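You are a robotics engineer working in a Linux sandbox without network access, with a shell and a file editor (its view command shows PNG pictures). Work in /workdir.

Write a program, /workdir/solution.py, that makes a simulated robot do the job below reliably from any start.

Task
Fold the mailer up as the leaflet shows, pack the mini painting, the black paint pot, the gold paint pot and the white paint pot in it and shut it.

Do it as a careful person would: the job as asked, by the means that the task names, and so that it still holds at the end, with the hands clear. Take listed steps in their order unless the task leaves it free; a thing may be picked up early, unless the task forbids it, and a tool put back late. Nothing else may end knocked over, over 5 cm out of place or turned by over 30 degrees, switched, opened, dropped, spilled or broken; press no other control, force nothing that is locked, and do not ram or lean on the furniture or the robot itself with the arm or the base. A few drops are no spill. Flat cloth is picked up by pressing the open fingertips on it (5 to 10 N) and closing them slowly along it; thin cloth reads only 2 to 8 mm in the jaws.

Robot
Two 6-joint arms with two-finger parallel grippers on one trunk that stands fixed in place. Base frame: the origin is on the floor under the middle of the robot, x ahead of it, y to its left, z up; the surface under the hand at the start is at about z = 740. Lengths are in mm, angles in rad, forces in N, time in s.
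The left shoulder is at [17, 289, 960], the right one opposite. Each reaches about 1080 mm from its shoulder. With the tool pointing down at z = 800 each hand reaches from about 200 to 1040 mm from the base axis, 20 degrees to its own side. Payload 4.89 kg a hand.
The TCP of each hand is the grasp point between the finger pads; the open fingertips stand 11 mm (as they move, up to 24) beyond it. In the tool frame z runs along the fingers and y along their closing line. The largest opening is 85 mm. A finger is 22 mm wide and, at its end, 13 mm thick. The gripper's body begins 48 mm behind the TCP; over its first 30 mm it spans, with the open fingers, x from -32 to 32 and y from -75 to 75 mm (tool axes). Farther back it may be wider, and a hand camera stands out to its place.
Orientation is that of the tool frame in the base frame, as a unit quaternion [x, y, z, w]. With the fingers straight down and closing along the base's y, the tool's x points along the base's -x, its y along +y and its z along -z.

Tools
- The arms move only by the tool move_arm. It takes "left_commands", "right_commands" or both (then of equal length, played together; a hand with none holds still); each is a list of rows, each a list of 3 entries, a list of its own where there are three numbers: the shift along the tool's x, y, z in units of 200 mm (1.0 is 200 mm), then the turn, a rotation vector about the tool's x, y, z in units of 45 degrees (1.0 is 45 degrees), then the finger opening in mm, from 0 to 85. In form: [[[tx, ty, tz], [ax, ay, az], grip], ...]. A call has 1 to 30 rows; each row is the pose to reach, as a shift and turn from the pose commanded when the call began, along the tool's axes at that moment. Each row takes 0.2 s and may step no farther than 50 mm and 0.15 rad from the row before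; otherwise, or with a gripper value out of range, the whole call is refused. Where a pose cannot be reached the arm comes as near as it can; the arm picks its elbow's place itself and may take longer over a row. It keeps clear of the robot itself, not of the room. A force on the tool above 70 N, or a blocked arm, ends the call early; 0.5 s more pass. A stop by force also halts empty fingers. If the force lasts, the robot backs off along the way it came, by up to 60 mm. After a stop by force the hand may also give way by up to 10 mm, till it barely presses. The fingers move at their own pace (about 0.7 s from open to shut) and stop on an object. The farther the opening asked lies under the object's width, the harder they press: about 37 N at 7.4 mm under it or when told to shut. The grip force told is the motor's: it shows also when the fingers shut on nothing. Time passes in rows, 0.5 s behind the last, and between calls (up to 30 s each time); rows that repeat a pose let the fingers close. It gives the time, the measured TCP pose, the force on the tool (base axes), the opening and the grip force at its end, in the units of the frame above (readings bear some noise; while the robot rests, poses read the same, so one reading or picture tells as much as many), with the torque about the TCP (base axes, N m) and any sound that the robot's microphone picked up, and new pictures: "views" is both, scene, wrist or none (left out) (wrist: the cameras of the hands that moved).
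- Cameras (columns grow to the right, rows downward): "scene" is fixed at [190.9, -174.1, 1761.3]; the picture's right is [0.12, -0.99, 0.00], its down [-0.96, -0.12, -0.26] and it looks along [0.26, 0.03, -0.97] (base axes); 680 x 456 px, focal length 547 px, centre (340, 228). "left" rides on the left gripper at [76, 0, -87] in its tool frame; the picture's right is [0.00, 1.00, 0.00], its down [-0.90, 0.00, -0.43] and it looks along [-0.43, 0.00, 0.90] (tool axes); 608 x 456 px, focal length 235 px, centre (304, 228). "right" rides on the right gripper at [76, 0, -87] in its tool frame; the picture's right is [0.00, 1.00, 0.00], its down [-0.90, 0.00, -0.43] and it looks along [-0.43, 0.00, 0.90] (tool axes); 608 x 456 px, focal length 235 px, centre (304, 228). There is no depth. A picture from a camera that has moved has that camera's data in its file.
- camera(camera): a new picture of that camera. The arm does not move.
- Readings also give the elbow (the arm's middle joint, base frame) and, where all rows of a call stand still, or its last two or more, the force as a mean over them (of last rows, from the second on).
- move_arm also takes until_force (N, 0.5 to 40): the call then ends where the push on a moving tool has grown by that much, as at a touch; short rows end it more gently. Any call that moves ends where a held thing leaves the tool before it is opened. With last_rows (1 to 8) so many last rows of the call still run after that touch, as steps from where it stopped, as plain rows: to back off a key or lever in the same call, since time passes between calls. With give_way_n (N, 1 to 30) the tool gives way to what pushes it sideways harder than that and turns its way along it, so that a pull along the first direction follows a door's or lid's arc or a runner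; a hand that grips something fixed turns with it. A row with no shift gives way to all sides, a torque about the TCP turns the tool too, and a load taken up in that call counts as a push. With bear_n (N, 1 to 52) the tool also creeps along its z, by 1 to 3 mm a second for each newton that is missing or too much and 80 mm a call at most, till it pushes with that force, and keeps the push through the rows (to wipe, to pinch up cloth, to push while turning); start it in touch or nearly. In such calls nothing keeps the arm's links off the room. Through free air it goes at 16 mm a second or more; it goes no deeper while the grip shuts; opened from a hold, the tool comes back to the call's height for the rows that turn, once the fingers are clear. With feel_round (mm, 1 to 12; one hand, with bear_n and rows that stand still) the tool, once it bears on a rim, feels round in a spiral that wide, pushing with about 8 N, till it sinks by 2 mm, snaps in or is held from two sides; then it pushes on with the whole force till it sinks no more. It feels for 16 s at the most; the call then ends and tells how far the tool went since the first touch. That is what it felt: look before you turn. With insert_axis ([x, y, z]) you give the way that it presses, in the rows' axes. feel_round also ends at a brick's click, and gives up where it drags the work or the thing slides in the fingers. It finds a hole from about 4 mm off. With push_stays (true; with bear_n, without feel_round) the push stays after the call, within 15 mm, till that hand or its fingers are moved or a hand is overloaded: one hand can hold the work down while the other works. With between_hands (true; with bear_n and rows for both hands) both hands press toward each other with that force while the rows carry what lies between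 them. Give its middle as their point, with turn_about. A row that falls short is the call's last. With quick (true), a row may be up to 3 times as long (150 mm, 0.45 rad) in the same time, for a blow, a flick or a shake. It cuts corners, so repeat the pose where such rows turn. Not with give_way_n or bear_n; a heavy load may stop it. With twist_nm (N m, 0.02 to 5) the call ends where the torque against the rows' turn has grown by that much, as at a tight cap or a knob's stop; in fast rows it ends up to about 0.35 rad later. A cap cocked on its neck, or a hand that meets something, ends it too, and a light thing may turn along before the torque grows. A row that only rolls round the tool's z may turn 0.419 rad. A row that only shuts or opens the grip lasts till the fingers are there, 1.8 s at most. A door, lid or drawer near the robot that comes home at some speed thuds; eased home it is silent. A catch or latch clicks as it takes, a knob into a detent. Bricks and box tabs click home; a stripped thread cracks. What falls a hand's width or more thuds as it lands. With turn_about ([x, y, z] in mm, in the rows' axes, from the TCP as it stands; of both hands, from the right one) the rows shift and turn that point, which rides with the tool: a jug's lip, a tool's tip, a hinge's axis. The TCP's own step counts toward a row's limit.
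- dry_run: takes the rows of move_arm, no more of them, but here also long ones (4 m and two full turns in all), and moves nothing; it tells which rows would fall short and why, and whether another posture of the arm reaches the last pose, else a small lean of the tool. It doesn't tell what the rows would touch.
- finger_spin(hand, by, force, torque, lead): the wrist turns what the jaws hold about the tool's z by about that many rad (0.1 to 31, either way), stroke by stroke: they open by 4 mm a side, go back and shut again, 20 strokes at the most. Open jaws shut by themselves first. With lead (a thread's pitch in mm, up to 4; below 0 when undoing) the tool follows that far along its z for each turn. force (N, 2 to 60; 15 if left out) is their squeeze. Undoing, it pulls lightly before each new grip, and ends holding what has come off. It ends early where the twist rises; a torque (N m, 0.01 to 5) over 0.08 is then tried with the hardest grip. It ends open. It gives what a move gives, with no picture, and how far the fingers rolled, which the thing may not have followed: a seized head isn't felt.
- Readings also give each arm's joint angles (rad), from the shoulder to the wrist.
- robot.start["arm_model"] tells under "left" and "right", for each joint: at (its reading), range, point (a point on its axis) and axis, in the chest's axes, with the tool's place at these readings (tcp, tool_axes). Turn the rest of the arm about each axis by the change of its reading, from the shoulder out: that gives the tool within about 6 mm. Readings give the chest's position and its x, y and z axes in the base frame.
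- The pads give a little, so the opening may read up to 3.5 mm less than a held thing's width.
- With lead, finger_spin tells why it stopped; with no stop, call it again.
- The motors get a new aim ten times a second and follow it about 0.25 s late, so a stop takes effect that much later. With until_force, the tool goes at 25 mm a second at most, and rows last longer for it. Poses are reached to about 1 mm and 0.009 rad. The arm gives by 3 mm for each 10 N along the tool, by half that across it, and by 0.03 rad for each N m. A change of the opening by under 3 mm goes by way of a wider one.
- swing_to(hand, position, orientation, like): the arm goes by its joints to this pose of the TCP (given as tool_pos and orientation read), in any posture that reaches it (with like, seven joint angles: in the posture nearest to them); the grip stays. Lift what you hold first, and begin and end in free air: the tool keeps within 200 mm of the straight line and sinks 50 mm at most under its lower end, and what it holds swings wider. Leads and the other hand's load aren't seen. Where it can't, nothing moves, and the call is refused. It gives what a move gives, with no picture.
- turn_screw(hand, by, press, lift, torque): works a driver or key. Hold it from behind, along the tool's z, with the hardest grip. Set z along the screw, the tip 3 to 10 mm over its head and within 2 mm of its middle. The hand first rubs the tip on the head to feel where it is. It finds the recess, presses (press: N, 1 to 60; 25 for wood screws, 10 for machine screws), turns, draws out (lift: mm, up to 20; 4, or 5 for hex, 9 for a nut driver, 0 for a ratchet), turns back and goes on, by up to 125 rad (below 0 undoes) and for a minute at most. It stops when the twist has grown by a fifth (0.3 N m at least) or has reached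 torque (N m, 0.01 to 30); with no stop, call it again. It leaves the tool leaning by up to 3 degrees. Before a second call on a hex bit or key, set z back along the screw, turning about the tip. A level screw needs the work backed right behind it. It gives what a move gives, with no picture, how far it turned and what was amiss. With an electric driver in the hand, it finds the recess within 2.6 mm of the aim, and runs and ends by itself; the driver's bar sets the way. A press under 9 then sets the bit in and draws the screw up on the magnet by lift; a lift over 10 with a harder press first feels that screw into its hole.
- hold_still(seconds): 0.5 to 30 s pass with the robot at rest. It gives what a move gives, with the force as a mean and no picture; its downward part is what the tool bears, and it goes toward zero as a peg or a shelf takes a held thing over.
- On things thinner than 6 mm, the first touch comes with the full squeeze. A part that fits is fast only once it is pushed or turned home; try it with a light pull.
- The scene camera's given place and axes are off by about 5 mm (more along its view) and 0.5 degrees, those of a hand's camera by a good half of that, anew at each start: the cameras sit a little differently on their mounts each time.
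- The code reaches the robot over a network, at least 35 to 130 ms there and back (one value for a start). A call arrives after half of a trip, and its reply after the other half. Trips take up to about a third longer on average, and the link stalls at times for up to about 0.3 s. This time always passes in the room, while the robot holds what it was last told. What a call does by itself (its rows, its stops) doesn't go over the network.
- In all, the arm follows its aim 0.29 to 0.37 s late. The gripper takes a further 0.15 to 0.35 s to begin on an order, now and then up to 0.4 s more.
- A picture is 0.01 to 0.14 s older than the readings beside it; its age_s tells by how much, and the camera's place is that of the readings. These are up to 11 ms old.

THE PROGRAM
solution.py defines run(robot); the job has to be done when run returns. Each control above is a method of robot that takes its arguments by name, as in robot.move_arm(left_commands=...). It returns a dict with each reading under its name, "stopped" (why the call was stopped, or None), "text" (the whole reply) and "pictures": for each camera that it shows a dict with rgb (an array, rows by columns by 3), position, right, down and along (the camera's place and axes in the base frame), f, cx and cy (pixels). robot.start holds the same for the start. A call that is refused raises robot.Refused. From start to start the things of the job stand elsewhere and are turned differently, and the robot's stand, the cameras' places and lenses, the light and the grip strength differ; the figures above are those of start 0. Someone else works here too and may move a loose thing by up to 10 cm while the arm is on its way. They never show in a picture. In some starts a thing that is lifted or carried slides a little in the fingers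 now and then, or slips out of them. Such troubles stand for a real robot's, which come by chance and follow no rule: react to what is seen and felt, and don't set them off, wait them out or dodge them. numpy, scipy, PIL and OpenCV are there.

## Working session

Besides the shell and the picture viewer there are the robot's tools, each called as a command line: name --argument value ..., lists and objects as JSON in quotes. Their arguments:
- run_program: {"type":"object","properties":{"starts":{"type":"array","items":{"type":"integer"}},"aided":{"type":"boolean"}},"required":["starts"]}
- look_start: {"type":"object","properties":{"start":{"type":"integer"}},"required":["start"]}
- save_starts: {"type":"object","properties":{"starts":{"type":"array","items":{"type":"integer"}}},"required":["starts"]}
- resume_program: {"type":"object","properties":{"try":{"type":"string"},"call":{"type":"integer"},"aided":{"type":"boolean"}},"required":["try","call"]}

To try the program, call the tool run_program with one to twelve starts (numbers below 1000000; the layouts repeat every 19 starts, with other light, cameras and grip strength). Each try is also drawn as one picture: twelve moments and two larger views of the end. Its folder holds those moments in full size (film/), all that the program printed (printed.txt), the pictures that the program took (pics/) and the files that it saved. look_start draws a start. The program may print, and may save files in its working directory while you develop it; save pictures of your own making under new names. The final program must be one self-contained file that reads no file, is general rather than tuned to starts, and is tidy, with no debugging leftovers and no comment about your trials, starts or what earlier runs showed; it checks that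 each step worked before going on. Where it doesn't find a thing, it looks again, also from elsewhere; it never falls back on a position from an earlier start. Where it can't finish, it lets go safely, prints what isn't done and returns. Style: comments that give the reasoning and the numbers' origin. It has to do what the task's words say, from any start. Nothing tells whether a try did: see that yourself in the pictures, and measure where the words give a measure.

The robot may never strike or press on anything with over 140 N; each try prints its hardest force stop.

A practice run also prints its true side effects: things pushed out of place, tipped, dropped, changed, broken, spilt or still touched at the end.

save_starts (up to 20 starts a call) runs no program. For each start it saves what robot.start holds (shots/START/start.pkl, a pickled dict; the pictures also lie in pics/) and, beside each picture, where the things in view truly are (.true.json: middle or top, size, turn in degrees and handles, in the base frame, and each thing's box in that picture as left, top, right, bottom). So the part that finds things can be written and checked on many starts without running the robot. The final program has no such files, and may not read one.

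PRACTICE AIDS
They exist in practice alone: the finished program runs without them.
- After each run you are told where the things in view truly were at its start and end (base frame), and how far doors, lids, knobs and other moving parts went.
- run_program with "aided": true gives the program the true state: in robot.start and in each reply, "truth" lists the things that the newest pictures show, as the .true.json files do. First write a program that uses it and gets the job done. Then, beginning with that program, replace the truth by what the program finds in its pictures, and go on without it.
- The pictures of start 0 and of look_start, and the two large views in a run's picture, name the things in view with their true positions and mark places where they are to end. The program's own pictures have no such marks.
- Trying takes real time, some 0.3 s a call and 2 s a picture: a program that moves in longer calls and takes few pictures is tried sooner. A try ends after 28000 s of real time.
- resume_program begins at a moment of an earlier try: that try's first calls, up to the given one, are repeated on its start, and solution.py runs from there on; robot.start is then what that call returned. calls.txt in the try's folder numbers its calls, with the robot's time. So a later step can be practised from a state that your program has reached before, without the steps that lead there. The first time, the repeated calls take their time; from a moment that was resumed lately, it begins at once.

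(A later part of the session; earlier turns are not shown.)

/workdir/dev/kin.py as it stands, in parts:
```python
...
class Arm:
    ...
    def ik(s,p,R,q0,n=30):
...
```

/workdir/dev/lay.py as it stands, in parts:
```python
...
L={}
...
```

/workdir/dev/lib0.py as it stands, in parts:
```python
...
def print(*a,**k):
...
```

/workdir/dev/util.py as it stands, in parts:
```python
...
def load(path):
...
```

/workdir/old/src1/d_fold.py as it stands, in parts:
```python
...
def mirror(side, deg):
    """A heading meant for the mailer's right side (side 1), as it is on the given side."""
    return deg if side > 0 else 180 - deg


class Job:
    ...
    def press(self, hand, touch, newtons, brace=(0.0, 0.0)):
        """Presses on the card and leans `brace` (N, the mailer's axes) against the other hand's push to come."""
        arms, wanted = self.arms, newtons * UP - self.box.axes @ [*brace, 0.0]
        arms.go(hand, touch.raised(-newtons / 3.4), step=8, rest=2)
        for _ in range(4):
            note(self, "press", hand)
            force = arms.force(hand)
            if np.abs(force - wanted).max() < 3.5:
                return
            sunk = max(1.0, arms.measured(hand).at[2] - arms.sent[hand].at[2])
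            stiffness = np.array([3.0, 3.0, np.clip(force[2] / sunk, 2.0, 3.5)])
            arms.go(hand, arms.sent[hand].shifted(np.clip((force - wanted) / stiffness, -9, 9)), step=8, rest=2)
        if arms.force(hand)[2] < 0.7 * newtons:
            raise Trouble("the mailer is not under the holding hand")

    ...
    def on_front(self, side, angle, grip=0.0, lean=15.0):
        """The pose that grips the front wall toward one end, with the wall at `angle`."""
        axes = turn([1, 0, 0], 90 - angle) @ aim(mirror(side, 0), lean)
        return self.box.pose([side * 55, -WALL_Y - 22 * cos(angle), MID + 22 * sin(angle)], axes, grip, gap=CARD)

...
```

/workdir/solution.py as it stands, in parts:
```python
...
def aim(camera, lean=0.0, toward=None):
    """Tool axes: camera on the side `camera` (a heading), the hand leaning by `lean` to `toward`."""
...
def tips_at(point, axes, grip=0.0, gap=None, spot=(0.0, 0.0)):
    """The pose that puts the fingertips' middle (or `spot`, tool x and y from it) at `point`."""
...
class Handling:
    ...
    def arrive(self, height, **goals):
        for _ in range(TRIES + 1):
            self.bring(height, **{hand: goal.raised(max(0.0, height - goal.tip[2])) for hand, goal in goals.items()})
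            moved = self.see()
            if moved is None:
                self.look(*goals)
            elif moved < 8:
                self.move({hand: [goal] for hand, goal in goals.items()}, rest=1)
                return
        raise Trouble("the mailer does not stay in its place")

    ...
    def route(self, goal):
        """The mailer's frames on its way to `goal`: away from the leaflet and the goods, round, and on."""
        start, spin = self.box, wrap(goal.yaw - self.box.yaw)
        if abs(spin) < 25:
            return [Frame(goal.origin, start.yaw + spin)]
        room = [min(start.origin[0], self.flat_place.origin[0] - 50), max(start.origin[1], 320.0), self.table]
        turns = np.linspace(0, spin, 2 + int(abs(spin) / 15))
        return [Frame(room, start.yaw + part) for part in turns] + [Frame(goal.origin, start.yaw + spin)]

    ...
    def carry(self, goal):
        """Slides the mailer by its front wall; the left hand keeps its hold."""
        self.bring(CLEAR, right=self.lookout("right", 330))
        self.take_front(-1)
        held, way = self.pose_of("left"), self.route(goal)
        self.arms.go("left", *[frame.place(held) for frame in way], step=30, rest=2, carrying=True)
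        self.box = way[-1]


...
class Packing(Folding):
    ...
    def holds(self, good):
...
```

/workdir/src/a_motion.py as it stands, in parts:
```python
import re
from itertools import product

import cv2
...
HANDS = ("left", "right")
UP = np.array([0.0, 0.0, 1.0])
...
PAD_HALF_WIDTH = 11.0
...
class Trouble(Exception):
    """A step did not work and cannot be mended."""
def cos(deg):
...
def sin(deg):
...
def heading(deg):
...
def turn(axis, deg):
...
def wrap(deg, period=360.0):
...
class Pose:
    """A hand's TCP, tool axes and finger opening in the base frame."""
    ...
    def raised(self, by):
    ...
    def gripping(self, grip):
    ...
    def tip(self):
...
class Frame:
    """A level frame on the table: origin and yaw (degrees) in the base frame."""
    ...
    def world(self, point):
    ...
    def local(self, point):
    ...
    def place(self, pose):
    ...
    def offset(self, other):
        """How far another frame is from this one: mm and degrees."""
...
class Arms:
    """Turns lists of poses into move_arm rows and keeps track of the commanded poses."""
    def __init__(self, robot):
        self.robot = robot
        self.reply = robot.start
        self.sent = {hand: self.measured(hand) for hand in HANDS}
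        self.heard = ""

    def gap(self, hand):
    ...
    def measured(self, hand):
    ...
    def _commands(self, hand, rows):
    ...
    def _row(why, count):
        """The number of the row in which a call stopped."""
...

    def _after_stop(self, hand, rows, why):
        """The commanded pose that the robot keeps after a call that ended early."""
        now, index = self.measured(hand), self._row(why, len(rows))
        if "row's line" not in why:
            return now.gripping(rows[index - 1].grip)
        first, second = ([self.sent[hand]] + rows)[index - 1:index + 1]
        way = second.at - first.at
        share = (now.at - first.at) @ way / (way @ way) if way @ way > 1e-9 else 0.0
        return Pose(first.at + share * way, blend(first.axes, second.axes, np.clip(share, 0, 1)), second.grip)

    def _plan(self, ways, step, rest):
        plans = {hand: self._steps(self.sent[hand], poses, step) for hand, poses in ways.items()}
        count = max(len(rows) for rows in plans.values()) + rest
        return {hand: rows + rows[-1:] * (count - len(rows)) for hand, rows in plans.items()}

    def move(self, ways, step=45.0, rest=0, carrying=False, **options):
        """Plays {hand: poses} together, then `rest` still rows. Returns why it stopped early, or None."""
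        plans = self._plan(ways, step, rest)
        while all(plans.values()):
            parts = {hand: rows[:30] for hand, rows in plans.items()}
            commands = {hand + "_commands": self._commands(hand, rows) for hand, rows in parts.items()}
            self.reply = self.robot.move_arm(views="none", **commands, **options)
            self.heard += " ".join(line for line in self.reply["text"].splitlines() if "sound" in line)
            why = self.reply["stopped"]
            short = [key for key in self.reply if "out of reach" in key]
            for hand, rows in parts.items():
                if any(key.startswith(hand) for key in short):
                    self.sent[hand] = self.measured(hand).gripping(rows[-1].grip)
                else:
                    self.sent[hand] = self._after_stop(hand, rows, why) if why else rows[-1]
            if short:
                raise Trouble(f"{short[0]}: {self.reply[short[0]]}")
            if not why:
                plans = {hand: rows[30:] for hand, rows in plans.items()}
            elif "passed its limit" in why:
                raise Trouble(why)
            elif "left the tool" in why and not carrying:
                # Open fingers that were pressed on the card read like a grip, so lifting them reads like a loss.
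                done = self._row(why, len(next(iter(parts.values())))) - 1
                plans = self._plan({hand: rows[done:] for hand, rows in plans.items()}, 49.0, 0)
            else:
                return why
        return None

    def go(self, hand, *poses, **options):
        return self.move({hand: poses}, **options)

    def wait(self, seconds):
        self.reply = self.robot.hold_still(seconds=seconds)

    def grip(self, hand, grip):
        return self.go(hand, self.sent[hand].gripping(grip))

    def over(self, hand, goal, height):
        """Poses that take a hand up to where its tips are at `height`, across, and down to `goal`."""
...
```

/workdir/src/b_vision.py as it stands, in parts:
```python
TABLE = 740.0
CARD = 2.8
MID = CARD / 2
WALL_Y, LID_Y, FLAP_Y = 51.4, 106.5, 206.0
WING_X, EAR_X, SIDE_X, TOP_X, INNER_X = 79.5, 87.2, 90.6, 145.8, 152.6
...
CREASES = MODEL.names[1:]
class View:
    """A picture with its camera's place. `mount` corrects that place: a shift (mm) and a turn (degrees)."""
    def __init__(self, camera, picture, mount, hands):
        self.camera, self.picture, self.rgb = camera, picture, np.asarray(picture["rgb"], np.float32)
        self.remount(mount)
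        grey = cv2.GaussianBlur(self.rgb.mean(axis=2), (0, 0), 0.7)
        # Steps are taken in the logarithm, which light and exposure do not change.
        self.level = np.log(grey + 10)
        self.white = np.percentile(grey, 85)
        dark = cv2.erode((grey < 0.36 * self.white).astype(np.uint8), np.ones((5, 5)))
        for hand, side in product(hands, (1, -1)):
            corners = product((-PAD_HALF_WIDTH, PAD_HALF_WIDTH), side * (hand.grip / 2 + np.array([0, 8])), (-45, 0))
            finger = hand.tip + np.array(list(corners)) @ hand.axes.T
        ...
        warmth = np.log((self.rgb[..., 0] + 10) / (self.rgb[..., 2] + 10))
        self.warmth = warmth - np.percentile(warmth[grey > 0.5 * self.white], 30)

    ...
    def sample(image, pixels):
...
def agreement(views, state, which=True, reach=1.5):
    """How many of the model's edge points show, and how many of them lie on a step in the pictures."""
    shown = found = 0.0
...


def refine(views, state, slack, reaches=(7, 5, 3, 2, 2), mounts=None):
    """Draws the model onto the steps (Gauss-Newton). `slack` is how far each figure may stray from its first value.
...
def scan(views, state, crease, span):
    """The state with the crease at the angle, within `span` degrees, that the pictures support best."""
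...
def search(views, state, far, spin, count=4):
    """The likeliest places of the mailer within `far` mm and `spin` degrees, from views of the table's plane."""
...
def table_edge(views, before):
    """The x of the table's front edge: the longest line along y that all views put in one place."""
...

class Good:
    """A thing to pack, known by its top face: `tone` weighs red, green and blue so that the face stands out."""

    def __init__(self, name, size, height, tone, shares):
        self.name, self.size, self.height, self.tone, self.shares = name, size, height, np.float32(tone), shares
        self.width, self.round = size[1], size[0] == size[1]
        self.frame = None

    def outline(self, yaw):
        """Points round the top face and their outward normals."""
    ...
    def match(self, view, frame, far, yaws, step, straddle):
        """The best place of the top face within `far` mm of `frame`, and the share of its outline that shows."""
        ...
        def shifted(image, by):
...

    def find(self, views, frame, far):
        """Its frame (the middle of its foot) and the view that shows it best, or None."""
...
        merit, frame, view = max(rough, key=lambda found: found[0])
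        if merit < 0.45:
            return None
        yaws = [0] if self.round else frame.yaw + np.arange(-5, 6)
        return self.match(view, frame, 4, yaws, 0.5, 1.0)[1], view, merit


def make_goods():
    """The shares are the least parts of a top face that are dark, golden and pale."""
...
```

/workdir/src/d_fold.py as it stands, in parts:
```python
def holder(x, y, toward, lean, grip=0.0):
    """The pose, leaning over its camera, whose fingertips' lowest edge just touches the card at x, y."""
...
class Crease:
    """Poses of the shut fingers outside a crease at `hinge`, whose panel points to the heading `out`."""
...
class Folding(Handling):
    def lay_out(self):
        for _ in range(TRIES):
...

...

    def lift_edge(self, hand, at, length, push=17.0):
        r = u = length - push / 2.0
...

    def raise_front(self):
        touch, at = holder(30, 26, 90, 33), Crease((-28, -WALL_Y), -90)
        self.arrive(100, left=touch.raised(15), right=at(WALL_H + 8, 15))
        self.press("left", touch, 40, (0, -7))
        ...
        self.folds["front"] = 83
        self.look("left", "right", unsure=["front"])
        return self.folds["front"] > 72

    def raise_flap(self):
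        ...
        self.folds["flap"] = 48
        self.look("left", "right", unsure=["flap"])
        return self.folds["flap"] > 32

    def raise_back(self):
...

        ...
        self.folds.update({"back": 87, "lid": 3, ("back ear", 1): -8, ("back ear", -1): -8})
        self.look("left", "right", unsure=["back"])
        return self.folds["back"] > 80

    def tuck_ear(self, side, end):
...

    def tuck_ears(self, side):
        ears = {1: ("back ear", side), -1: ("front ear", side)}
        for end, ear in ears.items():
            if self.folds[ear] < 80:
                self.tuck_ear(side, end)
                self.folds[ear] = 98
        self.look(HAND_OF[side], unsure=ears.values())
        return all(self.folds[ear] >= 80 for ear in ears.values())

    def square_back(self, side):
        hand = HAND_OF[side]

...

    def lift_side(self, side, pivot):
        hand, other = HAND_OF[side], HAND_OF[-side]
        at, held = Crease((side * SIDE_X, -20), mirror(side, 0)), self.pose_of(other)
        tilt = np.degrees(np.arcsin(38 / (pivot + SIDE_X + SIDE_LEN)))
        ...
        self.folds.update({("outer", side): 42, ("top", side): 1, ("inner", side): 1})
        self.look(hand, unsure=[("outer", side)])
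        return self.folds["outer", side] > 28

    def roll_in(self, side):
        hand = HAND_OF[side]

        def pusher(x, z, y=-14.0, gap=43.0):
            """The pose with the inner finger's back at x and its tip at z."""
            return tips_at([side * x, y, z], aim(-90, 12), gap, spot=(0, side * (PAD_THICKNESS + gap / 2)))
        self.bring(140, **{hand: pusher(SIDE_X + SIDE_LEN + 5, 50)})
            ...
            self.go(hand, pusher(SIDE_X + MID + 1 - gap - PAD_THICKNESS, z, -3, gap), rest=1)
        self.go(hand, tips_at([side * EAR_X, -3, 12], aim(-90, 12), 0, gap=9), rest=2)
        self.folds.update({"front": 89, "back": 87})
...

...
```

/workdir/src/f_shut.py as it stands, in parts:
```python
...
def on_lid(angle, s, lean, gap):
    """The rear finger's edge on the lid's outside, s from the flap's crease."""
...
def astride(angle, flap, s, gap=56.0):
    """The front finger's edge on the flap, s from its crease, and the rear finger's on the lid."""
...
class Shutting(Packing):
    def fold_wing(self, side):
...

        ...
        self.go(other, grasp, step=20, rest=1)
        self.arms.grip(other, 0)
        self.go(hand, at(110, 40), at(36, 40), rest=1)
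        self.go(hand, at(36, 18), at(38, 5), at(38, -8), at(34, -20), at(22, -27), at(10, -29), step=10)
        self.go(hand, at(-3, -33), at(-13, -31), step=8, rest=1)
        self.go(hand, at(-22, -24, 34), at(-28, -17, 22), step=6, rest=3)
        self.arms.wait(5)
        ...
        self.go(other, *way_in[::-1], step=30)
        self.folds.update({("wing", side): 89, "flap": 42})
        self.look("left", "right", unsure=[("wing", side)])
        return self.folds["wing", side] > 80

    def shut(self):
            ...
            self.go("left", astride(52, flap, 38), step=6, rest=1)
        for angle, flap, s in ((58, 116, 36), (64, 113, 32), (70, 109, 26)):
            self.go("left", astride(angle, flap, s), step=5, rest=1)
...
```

```bash
cd /workdir; grep -l "dry_run" runs/*/solution.py | head -3; grep -rh -i "out of reach\|fall short\|falls short" runs/*/printed.txt runs/*/log.txt | cut -c1-300 | sort | uniq -c | sort -rn | head -12; cat > /tmp/k.py <<'E'
exec(open('/workdir/dev/vt.py').read())
import lay
from kin import Arm
d=pickle.load(open('/workdir/shots/0/start.pkl','rb')); A=Arm(d,'right'); print(A.rng)
for st in range(19):
    T=lay.L[st]; print(st,' '.join(f"{n[:2]}{np.array(T[n]['centre'][:2]).astype(int)}" for n in ('mini painting','black paint pot','gold paint pot','white paint pot')),T['mini painting']['yaw'])
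for x,y in ((389,-150),(389,-290),(420,-50),(899,-200),(860,-20)):
  for h in (120,180,240):
    p=tips_at([x,y,757],aim(h,22),40); q,e=A.ik(p.at,p.axes,A.at,80); print(x,y,h,q.round(2),round(e,1))
E
python3 /tmp/k.py
```

```text
runs/008_start13/solution.py
      1 left hand would fall short: row 4, 5, 6, 7 (row 4: the arm would meet the robot's body; short by 2.0 mm and 0.105 rad; no clear posture reaches the last pose from here; it does with the tool turned by [0.105, -0.192, 0.14] rad about the base axes)
      1 left hand out of reach, approached as far as the arm can: row 4 (row 4: the arm would meet the robot's body; short by 2.0 mm and 0.105 rad)
      1 dict_keys(['stopped', 'text', 'clock', 'left_tool_pos', 'left_orientation', 'left_wrist_force', 'left_wrist_torque', 'left_finger_gap', 'left_gripper_force', 'left_joint angles', 'left_elbow', 'left hand out of reach, approached as far as the arm can', 'right_tool_pos', 'right_orientation', 'right_w
      1 TROUBLE right hand out of reach, approached as far as the arm can: row 7 (row 7: joint 3 at its end (1 is at the shoulder); short by 42.0 mm and 0.105 rad)
      1 TROUBLE right hand out of reach, approached as far as the arm can: row 7 (row 7: joint 3 at its end (1 is at the shoulder); short by 14.0 mm and 0.035 rad)
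      1 TROUBLE right hand out of reach, approached as far as the arm can: row 6 (row 6: the arm would meet the other arm; short by 5.0 mm and 0.035 rad)
      1 TROUBLE left hand out of reach, approached as far as the arm can: row 7 (row 7: joint 6 at its end (1 is at the shoulder); short by 9.0 mm and 0.087 rad)
      1 TROUBLE left hand out of reach, approached as far as the arm can: row 7 (row 7: joint 6 at its end (1 is at the shoulder); short by 11.0 mm and 0.105 rad)
      1 TROUBLE left hand out of reach, approached as far as the arm can: row 4 (row 4: the arm would meet the robot's body; short by 9.0 mm and 0.035 rad)
[[-3.   3. ]
 [-1.7  2. ]
 [ 0.   2.9]
 [-1.2  4.8]
 [-3.   3. ]
 [-3.1  3.1]]
0 mi[ 540 -307] bl[ 434 -268] go[ 496 -221] wh[ 558 -173] -49.0
1 mi[ 497 -165] bl[ 392 -206] go[ 407 -129] wh[422 -53] -7.0
2 mi[ 570 -275] bl[ 488 -198] go[ 564 -179] wh[ 639 -159] -71.0
3 mi[ 501 -254] bl[ 398 -208] go[ 464 -165] wh[ 529 -122] -53.0
4 mi[ 483 -173] bl[ 590 -139] go[ 570 -215] wh[ 550 -290] 169.0
5 mi[ 596 -216] bl[ 633 -110] go[ 682 -171] wh[ 731 -232] -137.0
6 mi[ 389 -158] bl[468 -77] go[ 486 -153] wh[ 504 -229] -162.0
7 mi[ 533 -238] bl[ 421 -241] go[ 461 -174] wh[ 501 -107] -27.0
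8 mi[ 492 -113] bl[460  -5] go[535 -26] wh[610 -47] -102.0
9 mi[ 491 -204] bl[514 -94] go[ 570 -148] wh[ 626 -202] -130.0
10 mi[ 588 -153] bl[ 638 -254] go[ 561 -246] wh[ 483 -238] 88.0
11 mi[ 787 -124] bl[ 899 -114] go[ 863 -184] wh[ 827 -253] 157.0
12 mi[ 442 -122] bl[ 554 -106] go[ 522 -177] wh[ 489 -248] 160.0
13 mi[ 524 -117] bl[631 -82] go[ 612 -157] wh[ 593 -233] 170.0
14 mi[ 484 -221] bl[ 394 -153] go[ 467 -126] wh[540 -98] -65.0
15 mi[ 541 -166] bl[470 -79] go[547 -69] wh[625 -60] -79.0
16 mi[ 602 -194] bl[ 668 -284] go[ 590 -290] wh[ 512 -295] 98.0
17 mi[ 577 -155] bl[ 474 -200] go[ 486 -123] wh[498 -46] -5.0
18 mi[ 474 -228] bl[ 455 -117] go[ 527 -147] wh[ 599 -177] -109.0
389 -150 120 [0.6 0.4 2.3 2.6 1.9 1.7] 0.0
389 -150 180 [0.5 0.4 2.6 3.3 1.7 0.5] 0.0
389 -150 240 [ 0.2  0.3  2.6  3.2  1.3 -0.8] 0.0
389 -290 120 [0.3 0.3 2.6 3.  1.9 1.3] 0.0
389 -290 180 [-0.   0.4  2.8  3.6  1.6 -0. ] 0.0
389 -290 240 [-0.3  0.2  2.8  3.   1.2 -1.4] 0.0
420 -50 120 [0.7 0.5 2.  2.4 1.9 1.8] 0.0
420 -50 180 [0.7 0.5 2.3 3.1 1.8 0.6] 0.0
420 -50 240 [ 0.4  0.4  2.4  3.1  1.4 -0.6] 0.0
899 -200 120 [0.2 1.1 0.9 2.1 1.9 1.2] 0.0
899 -200 180 [0.1 1.  1.2 2.6 1.6 0.1] 0.0
899 -200 240 [ 0.   1.   1.1  2.3  1.2 -1. ] 0.0
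860 -20 120 [0.4 1.2 0.6 1.9 1.9 1.5] 0.0
860 -20 180 [0.3 1.1 1.1 2.5 1.7 0.3] 0.0
860 -20 240 [ 0.2  1.   1.1  2.4  1.3 -0.8] 0.0
```

```bash
cd /workdir; mkdir -p old/src2 && cp src/*.py old/src2/; python3 - <<'E'
p='/workdir/src/a_motion.py'; s=open(p).read()
a=s.index('    def _after_stop'); b=s.index('    def _plan')
s=s[:a]+s[b:]
a=s.index('    def move(self, ways'); b=s.index('    def go(self, hand')
s=s[:a]+'''    def move(self, ways, step=45.0, rest=0, carrying=False, **options):
        """Plays {hand: poses} together, then `rest` still rows. Returns why it stopped early, or None."""
        plans = self._plan(ways, step, rest)
        while all(plans.values()):
            parts = {hand: rows[:30] for hand, rows in plans.items()}
            commands = {hand + "_commands": self._commands(hand, rows) for hand, rows in parts.items()}
            self.reply = self.robot.move_arm(views="none", **commands, **options)
            self.clicks += self.reply["text"].count("click")
            why = self.reply["stopped"]
            short = [key for key in self.reply if "out of reach" in key]
            count = len(next(iter(parts.values())))
            row = self._row(why, count) if why else count
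            for hand, rows in parts.items():
                # After a stop, or short of its goal, the robot takes the place it got to as its command.
                early = why or any(key.startswith(hand) for key in short)
                self.sent[hand] = self.measured(hand).gripping(rows[row - 1].grip) if early else rows[-1]
            if short:
                raise Trouble(f"{short[0]}: {self.reply[short[0]]}")
            if not why:
                plans = {hand: rows[30:] for hand, rows in plans.items()}
            elif "left the tool" in why and not carrying:
                # Open fingers that were pressed on the card read like a grip, so lifting them reads like a loss.
                plans = self._plan({hand: rows[row - 1:] for hand, rows in plans.items()}, 49.0, 0)
            elif "as was asked" in why:
                return why
            else:
                raise Trouble(why)
        return None

    def settle(self, hand):
        """At rest in free air a hand is where it is commanded to be; this ends any drift in the book-keeping."""
        now, sent = self.measured(hand), self.sent[hand]
        twist = Rotation.from_matrix(now.axes @ sent.axes.T).magnitude()
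        if np.linalg.norm(self.force(hand)) < 3 and (np.linalg.norm(now.at - sent.at) > 2.5 or twist > 0.02):
            self.sent[hand] = now.gripping(sent.grip)

'''+s[b:]
s=s.replace('        self.heard = ""\n','        self.clicks = 0\n')
open(p,'w').write(s)

p='/workdir/src/b_vision.py'; s=open(p).read()
a=s.index('class Good:')
g=s[a:]; s=s[:a].rstrip()+'\n'
g=g.replace('''    def __init__(self, name, size, height, tone, shares):
        self.name, self.size, self.height, self.tone, self.shares = name, size, height, np.float32(tone), shares
''','''    def __init__(self, name, size, height, tone, shares):
        self.name, self.size, self.height, self.tone, self.shares = name, size, height, np.float32(tone), shares
''')
g=g[:g.index('    def find(')]+'''    def find(self, views, frame, far):
        """Its frame (the middle of its foot) and the view that shows it best, or None."""
        rough = [self.match(view, frame, far, [0] if self.round else range(0, 180, 6), 2.0, 2.0) + (view,) for view in views]
        merit, frame, view = max(rough, key=lambda found: found[0])
        if merit < 0.78:
            return None
        return self.match(view, frame, 4, [0] if self.round else frame.yaw + np.arange(-5, 6), 0.5, 1.0)[1], view

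    def on_board(self, view, frame):
        """Whether the ground round it is the brown board rather than the grey table."""
        ring = frame.origin + np.array([heading(a) for a in range(0, 360, 10)]) * (np.hypot(*self.size) / 2 + 4)
        pixels = view.pixels(ring)
        usable = view.usable(pixels)
        return np.sum(usable & (view.sample(view.warmth, pixels[None])[0] > 0.17)) >= 0.3 * usable.sum()


def make_goods():
    """The shares are the least parts of a top face that are dark, golden and pale."""
    return [Good("mini painting", (50, 70), 17, (0.4, 0.3, 0.3), {"warm": 0.06, "pale": 0.15}),
            Good("black paint pot", (40, 40), 23, (-0.3, -0.3, -0.3), {"dark": 0.6}),
            Good("gold paint pot", (40, 40), 23, (1, 0, -1), {"gold": 0.6}),
            Good("white paint pot", (40, 40), 23, (0, 0, 1), {"pale": 0.7})]
'''
s+='\n\n'+g
s=s.replace('np.percentile(warmth[grey > 0.5 * self.white], 30)','np.percentile(warmth[grey > 0.5 * self.white], 20)')
open(p,'w').write(s)
E
cat > src/c_handling.py <<'E'


WALL_H, FLAP_LEN, SIDE_LEN = 55.5, 48.0, 114.6
HAND_OF = {1: "right", -1: "left"}
SIDE_OF = {"right": 1, "left": -1}
CLEAR = 221.0
TRIES = 3
CAMERAS = (*HANDS, "scene")


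def mirror(side, deg):
    """A heading meant for the mailer's right side (side 1), as it is on the given side."""
    return deg if side > 0 else 180 - deg


class Handling:
    def __init__(self, robot):
        self.robot, self.arms = robot, Arms(robot)
        self.mounts = {camera: np.zeros(6) for camera in CAMERAS}
        self.box = None
        self.folds = dict.fromkeys(CREASES, 0.0)
        self.holds = set()

    def move(self, ways, **options):
        return self.arms.move({hand: [self.box.place(pose) for pose in poses] for hand, poses in ways.items()}, **options)

    def go(self, hand, *poses, **options):
        return self.move({hand: poses}, **options)

    def pose_of(self, hand):
        return self.box.view(self.arms.sent[hand])

    def force(self, hand):
        return self.arms.force(hand) @ self.box.axes

    def fly(self, height, **goals):
        """Takes hands to goals in the base frame: up to `height` (or as high as they are), across and down."""
        arms = self.arms
        arms.move({hand: arms.over(hand, goal, max(TABLE + height, min(TABLE + CLEAR, arms.sent[hand].tip[2])))
                   for hand, goal in goals.items()}, rest=2)
        for hand in goals:
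            arms.settle(hand)

    def bring(self, height, **goals):
        self.fly(height, **{hand: self.box.place(goal) for hand, goal in goals.items()})

    def views(self, *cameras):
        hands = [self.arms.measured(hand) for hand in HANDS]
        return [View(camera, self.robot.camera(camera=camera)["pictures"][camera], self.mounts[camera], hands)
                for camera in cameras]

    @property
    def state(self):
        return np.r_[self.box.origin[:2], self.box.yaw, [self.folds[crease] for crease in CREASES]]

    def believe(self, state):
        self.box = Frame([*state[:2], TABLE], wrap(state[2]))
        self.folds = dict(zip(CREASES, state[3:]))

    @staticmethod
    def fit(views, state, unsure=()):
        """The state drawn onto the pictures, and the share of its edges that they bear out."""
        def slack():
            return np.r_[5, 5, 2, np.where(np.abs(state[3:]) > 5, 3.0, 1.0)]
        state = refine(views, state, slack())
        for crease in unsure:
            state = scan(views, state, crease, 130)
        if unsure:
            state = refine(views, state, slack(), (4, 3, 2))
        shown, found = agreement(views, state, reach=2)
        return state, found / max(shown, 60)

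    def see(self, views, unsure=(), far=130, spin=45):
        """Finds the mailer where it should be, or else within `far` mm and `spin` degrees of there."""
        state, share = self.fit(views, self.state, unsure)
        if share < 0.72:
            fits = [self.fit(views, place, unsure) for place in search(views, self.state, far, spin)]
            state, share = max([(state, share)] + fits, key=lambda fit: fit[1])
        if share > 0.55:
            self.believe(state)
        return share > 0.55

    def lookout(self, hand, aside=140.0, back=40.0):
        side = SIDE_OF[hand]
        return tips_at(self.box.origin + [-back, -side * aside, CLEAR], aim(180 + side * 50), 85)

    def look(self, unsure=()):
        """Looks at the mailer with the free hands; if they don't find it, from farther off."""
        free = [hand for hand in HANDS if hand not in self.holds]
        for aside, back, cameras, far in ((140, 40, HANDS, 130), (210, 70, CAMERAS, 250)):
            self.fly(CLEAR, **{hand: self.lookout(hand, aside, back) for hand in free})
            if self.see(self.views(*cameras), unsure, far):
                return
        raise Trouble("the mailer is not to be seen")

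    def in_place(self):
        """A glance from wherever the hands are: is the mailer still where it was? It may have been moved."""
        state, share = self.fit(self.views(*HANDS), self.state)
        shift, spin = self.box.offset(Frame([*state[:2], TABLE], state[2]))
        if share > 0.55 and (shift > 3.5 or spin > 1.5):
            self.believe(state)
        return share > 0.55 and shift < 8

    def arrive(self, height, **goals):
        for _ in range(TRIES):
            self.bring(height, **{hand: goal.raised(max(0.0, height - goal.tip[2])) for hand, goal in goals.items()})
            if self.in_place():
                self.move({hand: [goal] for hand, goal in goals.items()}, rest=1)
                return
            self.look()
        raise Trouble("the mailer does not stay in its place")

    def press(self, hand, touch, newtons, brace=(0.0, 0.0)):
        """Presses on the card and leans `brace` (N, the mailer's axes) against the other hand's push to come."""
        arms, wanted = self.arms, newtons * UP - [*brace, 0.0]
        self.go(hand, touch.raised(-newtons / 3.4), step=8, rest=2)
        for _ in range(4):
            force = self.force(hand)
            if np.abs(force - wanted).max() < 3.5:
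                return
            sunk = max(1.0, arms.measured(hand).at[2] - arms.sent[hand].at[2])
            stiffness = np.array([3.0, 3.0, np.clip(force[2] / sunk, 2.0, 3.5)])
            self.go(hand, self.pose_of(hand).shifted(np.clip((force - wanted) / stiffness, -9, 9)), step=8, rest=2)
        if self.force(hand)[2] < 0.7 * newtons:
            raise Trouble("the mailer is not under the holding hand")

    def let_go(self, hand):
        arms = self.arms
        self.holds.discard(hand)
        arms.grip(hand, 30)
        arms.go(hand, arms.sent[hand].shifted(-60 * arms.sent[hand].axes[:, 2]), step=25)

    def withdraw(self):
        """Both hands let go and back off along their fingers, whatever they were at."""
        arms = self.arms
        for hand in HANDS:
            pose = arms.sent[hand]
            try:
                if pose.grip < arms.gap(hand) - 1.5 or hand in self.holds:
                    arms.grip(hand, min(85, max(30, arms.gap(hand) + 8)))
                if pose.tip[2] < TABLE + CLEAR - 10:
                    arms.go(hand, arms.sent[hand].shifted(20 * UP - 60 * pose.axes[:, 2]), step=20)
            except Trouble as trouble:
                print(f"The {hand} hand cannot back off: {trouble}")
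        self.holds.clear()

    def repeat(self, failure, step, least=()):
        """Does a step until it goes through and each crease in `least` is seen bent at least that far."""
        for _ in range(TRIES):
            try:
                step()
                if not least:
                    return
            except Trouble as trouble:
                print(f"Setback: {trouble}")
                self.withdraw()
            self.look(least)
            if least and all(self.folds[crease] >= angle for crease, angle in least.items()):
                return
        raise Trouble(failure)

    def survey(self):
        """Finds the flat mailer and the table's edge, and corrects the cameras' places on the mailer's outline."""
        for shift in (0, 150):
            self.fly(290, left=Pose([520 + shift, 340, 1040], aim(110), 85), right=Pose([520 + shift, -240, 1040], aim(250), 85))
            views = self.views(*CAMERAS)
            fits = [self.fit(views, place) for place in search(views, np.r_[620, 180, 0, np.zeros(len(CREASES))], 300, 180)]
            state, share = max(fits, key=lambda fit: fit[1])
            if share > 0.45:
                break
        else:
            raise Trouble("the flat mailer is not to be seen")
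        self.believe(np.r_[state[:3], np.zeros(len(CREASES))])
        self.edge = table_edge(views, state[0])
        x = max(550.0, self.edge + 175)
        self.flat_place = Frame([x, min(280.0, np.sqrt(860 ** 2 - (x - 17) ** 2) - 267), TABLE], 0)
        x = max(500.0, self.edge + 100)
        self.work_place = Frame([x, min(310.0, np.sqrt(885 ** 2 - (x - 17) ** 2) - 289), TABLE], -90)
        return views

    def calibrate(self):
        for _ in range(TRIES):
            views = []
            for headings in ((90, 120), (240, 270), (130, 230)):
                self.fly(CLEAR, **{hand: Pose(self.lookout(hand, 150).at, aim(camera), 85) for hand, camera in zip(HANDS, headings)})
                views += self.views(*HANDS)
            if not self.see(views[-2:]):
                self.look()
                continue
            mounts = {hand: np.zeros(6) for hand in HANDS}
            state = refine(views, self.state, np.r_[20, 20, 10, np.full(len(CREASES), 0.3)], (7, 5, 4, 3, 2, 2, 2), mounts)
            if all(found > 0.75 * shown for shown, found in (agreement([view], state) for view in views)):
                self.mounts.update(mounts)
                self.believe(state)
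                return
        raise Trouble("the cameras do not agree on the mailer's outline")

    def route(self, goal):
        """The mailer's frames on its way to `goal`: away from the leaflet and the goods, round, and on."""
        start, spin = self.box, wrap(goal.yaw - self.box.yaw)
        if abs(spin) < 25:
            return [Frame(goal.origin, start.yaw + spin)]
        room = [np.clip(start.origin[0], self.edge + 125, self.flat_place.origin[0] - 50), max(start.origin[1], 320.0), TABLE]
        turns = np.linspace(0, spin, 2 + int(abs(spin) / 15))
        return [Frame(room, start.yaw + part) for part in turns] + [Frame(goal.origin, start.yaw + spin)]

    @staticmethod
    def on_front(side, angle, grip=0.0):
        """The pose that grips the front wall toward one end, with the wall at `angle`."""
        axes = turn([1, 0, 0], 90 - angle) @ aim(mirror(side, 0), 15)
        return tips_at([side * 55, -WALL_Y - 22 * cos(angle), MID + 22 * sin(angle)], axes, grip, gap=CARD)

    @staticmethod
    def on_side(side, grip=0.0):
        """The pose that grips a rolled side wall."""
        return tips_at([side * EAR_X, -3, 12], aim(-90, 12), grip, gap=9)

    def steady(self, side):
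        """Has that side's hand hold the mailer, by its side wall if that is rolled, and the other hand free."""
        hand, other = HAND_OF[side], HAND_OF[-side]
        if other in self.holds:
            self.let_go(other)
            self.look()
        if hand in self.holds:
            return
        self.fly(CLEAR, **{other: self.lookout(other, 240)})
        rolled = self.folds["inner", side] > 60
        grasp = self.on_side(side, 32) if rolled else self.on_front(side, self.folds["front"], 36)
        above = grasp.shifted((-65 if rolled else -50) * grasp.axes[:, 2])
        self.arrive(100, **{hand: above.shifted([side * 55, -20, 28])})
        self.go(hand, above, rest=1)
        self.go(hand, grasp, step=20, rest=1)
        self.arms.grip(hand, 0)
        self.holds.add(hand)
        if abs(self.arms.gap(hand) - (9 if rolled else CARD)) > (3 if rolled else 1.8):
            raise Trouble("the wall is not in the fingers")

    def carry(self, goal):
        """Slides the mailer by its front wall; the left hand keeps its hold."""
        self.steady(-1)
        self.fly(CLEAR, right=self.lookout("right", 330))
        held, way = self.pose_of("left"), self.route(goal)
        try:
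            self.arms.go("left", *[frame.place(held) for frame in way], step=30, rest=2, carrying=True)
        finally:
            hand = self.arms.sent["left"]
            axes = hand.axes @ held.axes.T
            self.box = Frame([*(hand.at - axes @ held.at)[:2], TABLE], np.degrees(np.arctan2(axes[1, 0], axes[0, 0])))
        self.look()
        shift, spin = self.box.offset(goal)
        if shift > 20 or spin > 6:
            raise Trouble("the mailer did not follow the hand")
E
python3 - <<'E'
p='/workdir/src/d_fold.py'; s=open(p).read()
a=s.index('    def lay_out'); b=s.index('    def lift_edge'); s=s[:a]+s[b:]
s=s.replace('''        touch, at = holder(30, 26, 90, 33), Crease((-28, -WALL_Y), -90)
''','''        touch, at = holder(-30, 26, np.clip(90 - self.box.yaw, 90, 180), 33), Crease((28, -WALL_Y), -90)
''')
s=s.replace('''        self.look("left", "right", unsure=["front"])
        return self.folds["front"] > 72
''','')
s=s.replace('''        self.look("left", "right", unsure=["flap"])
        return self.folds["flap"] > 32
''','')
s=s.replace('''        self.look("left", "right", unsure=["back"])
        return self.folds["back"] > 80
''','')
a=s.index('    def tuck_ears'); b=s.index('    def square_back')
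s=s[:a]+'''    def tuck_ears(self, side):
        self.steady(-side)
        for end, ear in ((1, ("back ear", side)), (-1, ("front ear", side))):
            if self.folds[ear] < 80:
                self.tuck_ear(side, end)
                self.folds[ear] = 98

'''+s[b:]
s=s.replace('''    def lift_side(self, side, pivot):
        hand, other = HAND_OF[side], HAND_OF[-side]
''','''    def lift_side(self, side):
        hand, other = HAND_OF[side], HAND_OF[-side]
        self.steady(-side)
        if self.folds["inner", -side] > 60:
            pivot = SIDE_X + MID
        else:
            pivot = SIDE_X + SIDE_LEN
            self.square_back(side)
''')
s=s.replace('''        self.look(hand, unsure=[("outer", side)])
        return self.folds["outer", side] > 28
''','')
s=s.replace('''    def roll_in(self, side):
        hand = HAND_OF[side]
''','''    def roll_in(self, side):
        hand = HAND_OF[side]
        self.steady(-side)
        if self.folds["inner", -side] < 60:
            self.go(HAND_OF[-side], self.on_front(-side, 89))
''')
a=s.index('        self.go(hand, tips_at([side * EAR_X, -3, 12]')
s=s[:a]+'''        self.go(hand, self.on_side(side), rest=2)
        self.holds.add(hand)
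        if not 7 < self.arms.gap(hand) < 12:
            self.folds.update({("outer", side): 54, ("top", side): 54, ("inner", side): 54})
            raise Trouble("the inner wall did not come down beside the outer one")
        self.folds.update({"front": 89, "back": 87})
        self.folds.update({(name, side): 90 for name in ("front ear", "back ear", "outer", "top", "inner")})

    def seat_tabs(self):
        for hand in sorted(self.holds, reverse=True):
            self.let_go(hand)
        on = {HAND_OF[side]: tips_at([side * 86, -5, TOP], aim(-90, 8), spot=(PAD_HALF_WIDTH, 0.0)) for side in (1, -1)}
        self.arrive(100, **{hand: pose.raised(12) for hand, pose in on.items()})
        self.move({hand: [pose.raised(-8)] for hand, pose in on.items()}, step=6, rest=5)
        self.move({hand: [pose.raised(30)] for hand, pose in on.items()})

    def fold_tray(self):
        self.repeat("the front wall does not stand", self.raise_front, {"front": 72})
        self.repeat("the mailer does not slide", partial(self.carry, self.flat_place))
        self.let_go("left")
        self.look()
        self.repeat("the tuck flap does not bend", self.raise_flap, {"flap": 32})
        self.repeat("the back wall does not stand", self.raise_back, {"back": 78})
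        self.repeat("the mailer does not slide", partial(self.carry, self.work_place))
        for side in (1, -1):
            self.repeat("the ears do not stay in", partial(self.tuck_ears, side), {("back ear", side): 80, ("front ear", side): 80})
        for side in (-1, 1):
            self.repeat("a side wall does not rise", partial(self.lift_side, side), {("outer", side): 28})
            self.repeat("an inner wall does not go down", partial(self.roll_in, side))
        self.repeat("the tabs do not lock", self.seat_tabs, {("outer", 1): 82, ("outer", -1): 82})
'''
open(p,'w').write(s)
p='/workdir/src/a_motion.py'; s=open(p).read()
s=s.replace('import re\n','import re\nfrom functools import partial\n'); open(p,'w').write(s)
E
cat > src/e_pack.py <<'E'


TOP = 58.0
BOARD = TABLE + 6
FLOOR = TABLE + CARD
FINGER = 13.0


class Berth:
    """How a good gets to its place: the hand's lean, the grip's depth, where it goes down, is let go and ends."""

    def __init__(self, good, lean, depth, way, end):
        self.good, self.lean, self.depth, self.way, self.end = good, lean, depth, way, end

    def held(self, x, y, z, camera=-90.0, grip=0.0):
        """The hand's pose with the middle of the good's foot at x, y, z."""
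        return tips_at([x, y, z + self.good.height - self.depth], aim(camera, self.lean), grip, gap=self.good.width)


class Packing(Folding):
    def __init__(self, robot):
        super().__init__(robot)
        self.goods = painting, black, gold, white = make_goods()
        self.berths = [Berth(painting, 6, 10, [(-8, -18)], -37.5),
                       Berth(black, 22, 12, [(18, 25), (18, 28.5), (-20, 28.5)], -42),
                       Berth(gold, 22, 12, [(20, 24), (20, 28)], 20),
                       Berth(white, 6, 9, [(27, -21)], 27)]

    def inside(self, frame):
        return np.all(np.abs(self.box.local(frame.origin)[:2]) < (80, 48)) and self.folds["inner", 1] > 60

    def spot(self, good, views, near, far):
        """Where the pictures show a good within `far` mm of the frame `near`, on whatever it stands on; or None."""
        found = good.find(views, near, far)
        if found is None:
            return None
        frame, view = found
        ground = FLOOR if self.inside(frame) else BOARD if good.on_board(view, frame) else TABLE
        if abs(ground - frame.origin[2]) > 0.1:
            found = good.find([view], Frame([*frame.origin[:2], ground], 0), 14)
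        return found and found[0]

    def spot_all(self, views):
        for good in self.goods:
            good.frame = self.spot(good, views, Frame([620, -150, BOARD], 0), 380)

    def hunt(self, good):
        """Looks for a good where it was last, in the mailer, and then over the table from several places."""
        if good.frame is not None and not self.inside(good.frame):
            for camera in (180, 240):
                near = good.frame.origin
                self.fly(110, right=tips_at(near + 20 * heading(camera) + 170 * UP, aim(camera), 85))
                frame = self.spot(good, self.views("right"), good.frame, 130)
                if frame is not None:
                    good.frame = frame
                    return
        if self.look_in(good):
            return
        for x, y, camera in ((170, 60, 230), (150, -140, 250), (260, -200, 180)):
            self.fly(CLEAR, right=Pose([self.edge + x, y, 1040], aim(camera), 85))
            good.frame = self.spot(good, self.views("right", "scene"), Frame([self.edge + 250, 0, BOARD], 0), 420)
            if good.frame is not None:
                return
        raise Trouble(f"the {good.name} is not to be seen")

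    def look_in(self, good):
        """Looks into the mailer; tells whether the good lies there."""
        for x in (10, 45):
            self.bring(130, right=tips_at([x, -45, 130], aim(-90), 85))
            views = self.views(*HANDS)
            self.see(views)
            frame = self.spot(good, views, Frame(self.box.world([0, 0, CARD]), 0), 66)
            if frame is not None and self.inside(frame):
                good.frame = frame
                return True
        return False

    def grasp_heading(self, good):
        if self.inside(good.frame):
            return self.box.yaw - 90
        if not good.round:
            return 180 + wrap(good.frame.yaw - 180, 180)
        others = [other.frame.origin for other in self.goods if other is not good and other.frame is not None]

        def merit(camera):
            fingers = good.frame.origin + np.outer([40, -40], heading(camera + 90))
            wrist = np.linalg.norm((good.frame.origin + 110 * heading(camera))[:2] - [17, -289])
            return cdist(fingers, np.reshape(others, (-1, 3))).min(initial=60) - abs(camera - 180) / 20 + min(0, wrist - 290)
        return max(range(120, 241, 15), key=merit)

    def pick(self, berth):
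        arms, good = self.arms, berth.good
        for _ in range(TRIES):
            self.hunt(good)
            opening = min(85, good.width + (10 if self.inside(good.frame) else 18))
            grasp = Frame(good.frame.origin, 0).place(berth.held(0, 0, 0, self.grasp_heading(good), opening))
            self.fly(110, right=grasp.raised(55))
            frame = self.spot(good, self.views("right"), good.frame, 30)
            if frame is not None and frame.offset(good.frame)[0] < 7:
                break
        else:
            raise Trouble(f"the {good.name} does not stay in its place")
        arms.go("right", grasp.raised(22), rest=1)
        if arms.go("right", grasp, step=5, until_force=8):
            raise Trouble(f"the fingers landed on something beside the {good.name}")
        arms.grip("right", 0)
        if abs(arms.gap("right") - good.width) > 4:
            raise Trouble(f"the {good.name} is not in the fingers")

    def put_in(self, berth):
        arms, good, (x, y) = self.arms, berth.good, berth.way[0]
        if self.inside(good.frame):
            self.go("right", self.pose_of("right").raised(28), step=15, carrying=True)
        else:
            self.go("right", self.pose_of("right").raised(32), berth.held(190, -10, 40), step=30, rest=1, carrying=True)
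            if not self.see(self.views(*HANDS)):
                raise Trouble("the mailer is not to be seen")
            self.go("right", berth.held(170, -10, 72), berth.held(x, min(y, 0), 72), step=30, carrying=True)
        self.go("right", berth.held(x, y, 31), step=14, rest=1, carrying=True)
        self.go("right", berth.held(x, y, CARD + 1.2), step=5, until_force=8, carrying=True)
        height = self.pose_of("right").at[2] - berth.held(x, y, 0).at[2]
        if height > 12:
            raise Trouble(f"the {good.name} does not reach the mailer's floor")
        self.go("right", *[berth.held(*point, height) for point in berth.way], step=6, rest=1, carrying=True)
        arms.grip("right", good.width + 4)
        self.go("right", self.pose_of("right").raised(28), step=12)
        self.go("right", tips_at([10, -25, 85], aim(-90, 10), good.width + 4))

    def set_down(self, good):
        """After a setback: lowers what the hand still holds onto what is below, and notes where the good is."""
        arms = self.arms
        if arms.sent["right"].grip == 0 and arms.gap("right") > 30:
            pose = arms.sent["right"]
            arms.go("right", pose.raised(TABLE + 8 - pose.tip[2]), step=10, until_force=6)
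        good.frame = Frame([*arms.sent["right"].tip[:2], BOARD], 0)

    def nudge(self, berth):
        """Pushes a good along the mailer's floor to its end, with shut fingers."""
        good = berth.good
        x, y, _ = self.box.local(good.frame.origin)
        behind = np.sign(x - berth.end) * (good.width / 2 + FINGER)

        def at(x, z):
            return tips_at([x, np.clip(y, -25, 29), z], aim(-90, np.interp(y, [-18, 20], [6, 22])))
        start, end = x + behind * 1.12, berth.end + behind
        self.go("right", tips_at([10, -25, 85], aim(-90, 10)), at(start, 42), rest=2)
        if self.go("right", at(start, 12), step=6, until_force=8):
            raise Trouble(f"there is no room for the fingers beside the {good.name}")
        self.go("right", at(end, 12), step=10, rest=1)
        self.go("right", at(end + behind / 8, 14), at(end + behind / 8, 45), tips_at([10, -25, 85], aim(-90, 10)))

    def astray(self, berth):
        """How far a good is from its end, along the mailer and across it."""
        return np.abs(self.box.local(berth.good.frame.origin)[:2] - [berth.end, berth.way[-1][1]])

    def pack(self, berth):
        good = berth.good
        self.fly(CLEAR, left=self.lookout("left", 220))
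        if good.frame is None or not self.inside(good.frame) or not self.look_in(good) or self.astray(berth)[1] > 8:
            try:
                self.pick(berth)
                self.put_in(berth)
            except Trouble:
                self.set_down(good)
                raise
            good.frame = Frame(self.box.world([*berth.way[-1], CARD]), 0)
        for _ in range(TRIES):
            if not self.look_in(good):
                raise Trouble(f"the {good.name} is not in the mailer")
            if self.astray(berth)[0] < 4.5:
                return
            self.nudge(berth)

    def pack_all(self):
        for berth in self.berths:
            self.repeat(f"the {berth.good.name} is not packed", partial(self.pack, berth))
        self.look()
E
python3 - <<'E'
p='/workdir/src/f_shut.py'; s=open(p).read()
s=s.replace('''self.go(hand, at(-22, -24, 34), at(-28, -17, 22), step=6, rest=3)''','''self.go(hand, at(-22, -24, 34), at(-28, -17, 22), at(-30, -13, 18), step=6, rest=3)''')
s=s.replace('''        self.arms.grip(other, 0)
''','''        self.arms.grip(other, 0)
        if abs(self.arms.gap(other) - CARD) > 1.8:
            raise Trouble("the front wall is not in the fingers")
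''')
s=s.replace('''        self.folds.update({("wing", side): 89, "flap": 42})
        self.look("left", "right", unsure=[("wing", side)])
        return self.folds["wing", side] > 80
''','''        self.folds.update({("wing", side): 92, "flap": 42})
''')
a=s.index('        for angle, flap, s in ((58')
s=s[:a]+'''        for angle, flap, s in ((58, 116, 36), (64, 113, 32), (70, 109, 26), (76, 104, 17), (82, 100, 8)):
            self.go("left", astride(angle, flap, s), step=5, rest=1)
        self.go("left", on_lid(84, 57, -3, 68), on_lid(85, 57, -8, 85), step=6, rest=2)
        self.go("left", on_lid(91, 57, -10, 85), step=4, rest=4)
        self.go("left", self.pose_of("left").raised(12), step=4)
        self.go("left", self.pose_of("left").raised(80), step=20)
        self.go("right", touch.raised(40))
        self.folds.update({"lid": 90, "back": 90, "flap": 89})

    def press_home(self):
        touch = tips_at([0, -26, TOP], aim(180))
        self.arrive(100, left=touch.raised(22))
        self.go("left", touch.raised(-6), step=3, until_force=10)
        self.arms.wait(3)
        self.go("left", self.pose_of("left").raised(12), step=4)

    def close(self):
        for side in (1, -1):
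            self.repeat("a wing does not stay in", partial(self.fold_wing, side), {("wing", side): 80})
        self.repeat("the flap does not go in", self.shut, {"lid": 76})
        self.repeat("the lid does not stay shut", self.press_home, {"lid": 86})


def run(robot):
    job = Shutting(robot)
    try:
        job.spot_all(job.survey())
        job.calibrate()
        job.fold_tray()
        job.pack_all()
        job.close()
        print("The mailer is folded, packed and shut.")
    except (Trouble, robot.Refused) as trouble:
        job.withdraw()
        print(f"Not done: {trouble}.")
'''
open(p,'w').write(s)
E
sed -n 1,89p dev/chk.py | head -60
```

```text
"""offline clearance check: exec after src/*.py"""
import glob, sys
from scipy.spatial import ConvexHull
for f in sorted(glob.glob('/workdir/src/*.py')): exec(open(f).read())
np.set_printoptions(precision=1, suppress=True, linewidth=200)
def prism(xr,poly): return ConvexHull([(x,y,z) for x in xr for y,z in poly]).equations
_h={}
def hand_parts(g):
    g=round(g)
    if g not in _h:
        r=tip_reach(g); h=g/2; P={}
        for s,n in ((1,'+'),(-1,'-')):
            P['fin'+n]=prism((-11,11),[(s*y,z) for y,z in [(h,r),(h+8,r),(h+31,r-45),(h+31,r-57),(h,r-50)]])
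            P['link'+n]=prism((-19.5,19.5),[(s*y,z) for y,z in [(h+2,r-38),(h+20,r-40),(h+31,r-50),(62+13*g/85,-62),(45,-85),(10,-85),(10,-60)]])
        P['palm']=prism((-32,32),[(-20,-48),(20,-48),(20,-70),(-20,-70)])
        P['base']=prism((-37.5,37.5),[(-42,-64),(42,-64),(42,-290),(-42,-290)])
        P['block']=prism((-55,-31),[(-20,-82),(20,-82),(20,-124),(-20,-124)])
        P['cam']=prism((37,100),[(-16,-82),(16,-82),(16,-120),(-16,-120)])
        _h[g]=P
    return _h[g]
def fill(poly,d=3.0):
    poly=np.array(poly,float); pts=[]
    for a,b in zip(poly,np.roll(poly,-1,0)):
        n=int(np.linalg.norm(b-a)/1.5)+1; pts+=[a+(b-a)*k/n for k in range(n)]
    lo,hi=poly.min(0),poly.max(0)
    pts+=[(x,y) for x in np.arange(lo[0],hi[0],d) for y in np.arange(lo[1],hi[1],d) if cv2.pointPolygonTest(poly.astype(np.float32),(float(x),float(y)),False)>0]
    return np.c_[np.array(pts),np.full(len(pts),1.4)]
def R_(x0,x1,y0,y1): return [(x0,y0),(x1,y0),(x1,y1),(x0,y1)]
PAN={'floor':(None,None,None,R_(-90.6,90.6,-51.4,51.4)),
 'F':('floor',(0,-51.4),(-1,0),R_(-87,87,-107,-51.4)),'B':('floor',(0,51.4),(1,0),R_(-87,87,51.4,106.5)),
 'Lid':('B',(0,106.5),(1,0),R_(-79.5,79.5,106.5,206)),'T':('Lid',(0,206),(1,0),[(-76,206),(76,206),(74,240),(60,254),(-60,254),(-74,240)])}
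for s,n in ((1,'r'),(-1,'l')):
    M=lambda p:[(s*x,y) for x,y in p]; ax=(0,-s)
    PAN[n+'fe']=('F',(s*87.2,0),ax,M(R_(87.2,134.6,-105,-54)));PAN[n+'be']=('B',(s*87.2,0),ax,M(R_(87.2,134.6,54,105)))
    PAN[n+'o']=('floor',(s*90.6,0),ax,M(R_(90.6,145.8,-51,51)));PAN[n+'t']=(n+'o',(s*145.8,0),ax,M(R_(145.8,152.6,-50,50)));PAN[n+'i']=(n+'t',(s*152.6,0),ax,M(R_(152.6,205.2,-49,49)))
    PAN[n+'w']=('Lid',(s*79.5,0),ax,M([(79.5,107),(90,109),(100,114),(110,127),(119,148),(122,182),(79.5,196)]))
PTS={k:fill(v[3]) for k,v in PAN.items()}
def cloud(k,A):
    p=PTS[k]
    while PAN[k][0]:
        par,h,ax,_=PAN[k]; c=np.array([*h,1.4]); p=c+(p-c)@turn([*ax,0],A.get(k,0)).T; k=par
    return p
def dist(pose,pts):
    q=(pts-pose.at)@pose.axes; out={}
    for n,E in hand_parts(pose.grip).items():
        d=(q@E[:,:3].T+E[:,3]).max(1); i=d.argmin(); out[n]=(d[i]-1.4,pts[i])
    return out
class Fake(Arms):
    def __init__(s,box,A,sent):
        s.box=box; s.A=A; s.sent=sent; s.heard=''; s.active=[]; s.peak={}; s.extra={}; s.quiet=set(); s.limit=4; s.reply={}; s.tag=''; s.robot=None
    def gap(s,h): return s.sent[h].grip
    def measured(s,h): return s.sent[h]
    def force(s,h): return np.zeros(3)
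    def wait(s,t): pass
    def loc(s,p): return Pose(s.box().local(p.at),s.box().axes.T@p.axes,max(p.grip,0))
    def move(s,ways,step=45,rest=0,**o):
        plans=s._plan(ways,step,0); worst={}; n=len(next(iter(plans.values())))
        for i in range(n):
            m=max(2,int(max(np.linalg.norm(plans[h][i].at-s.sent[h].at) for h in plans)/4))
            for k in range(1,m+1):
```

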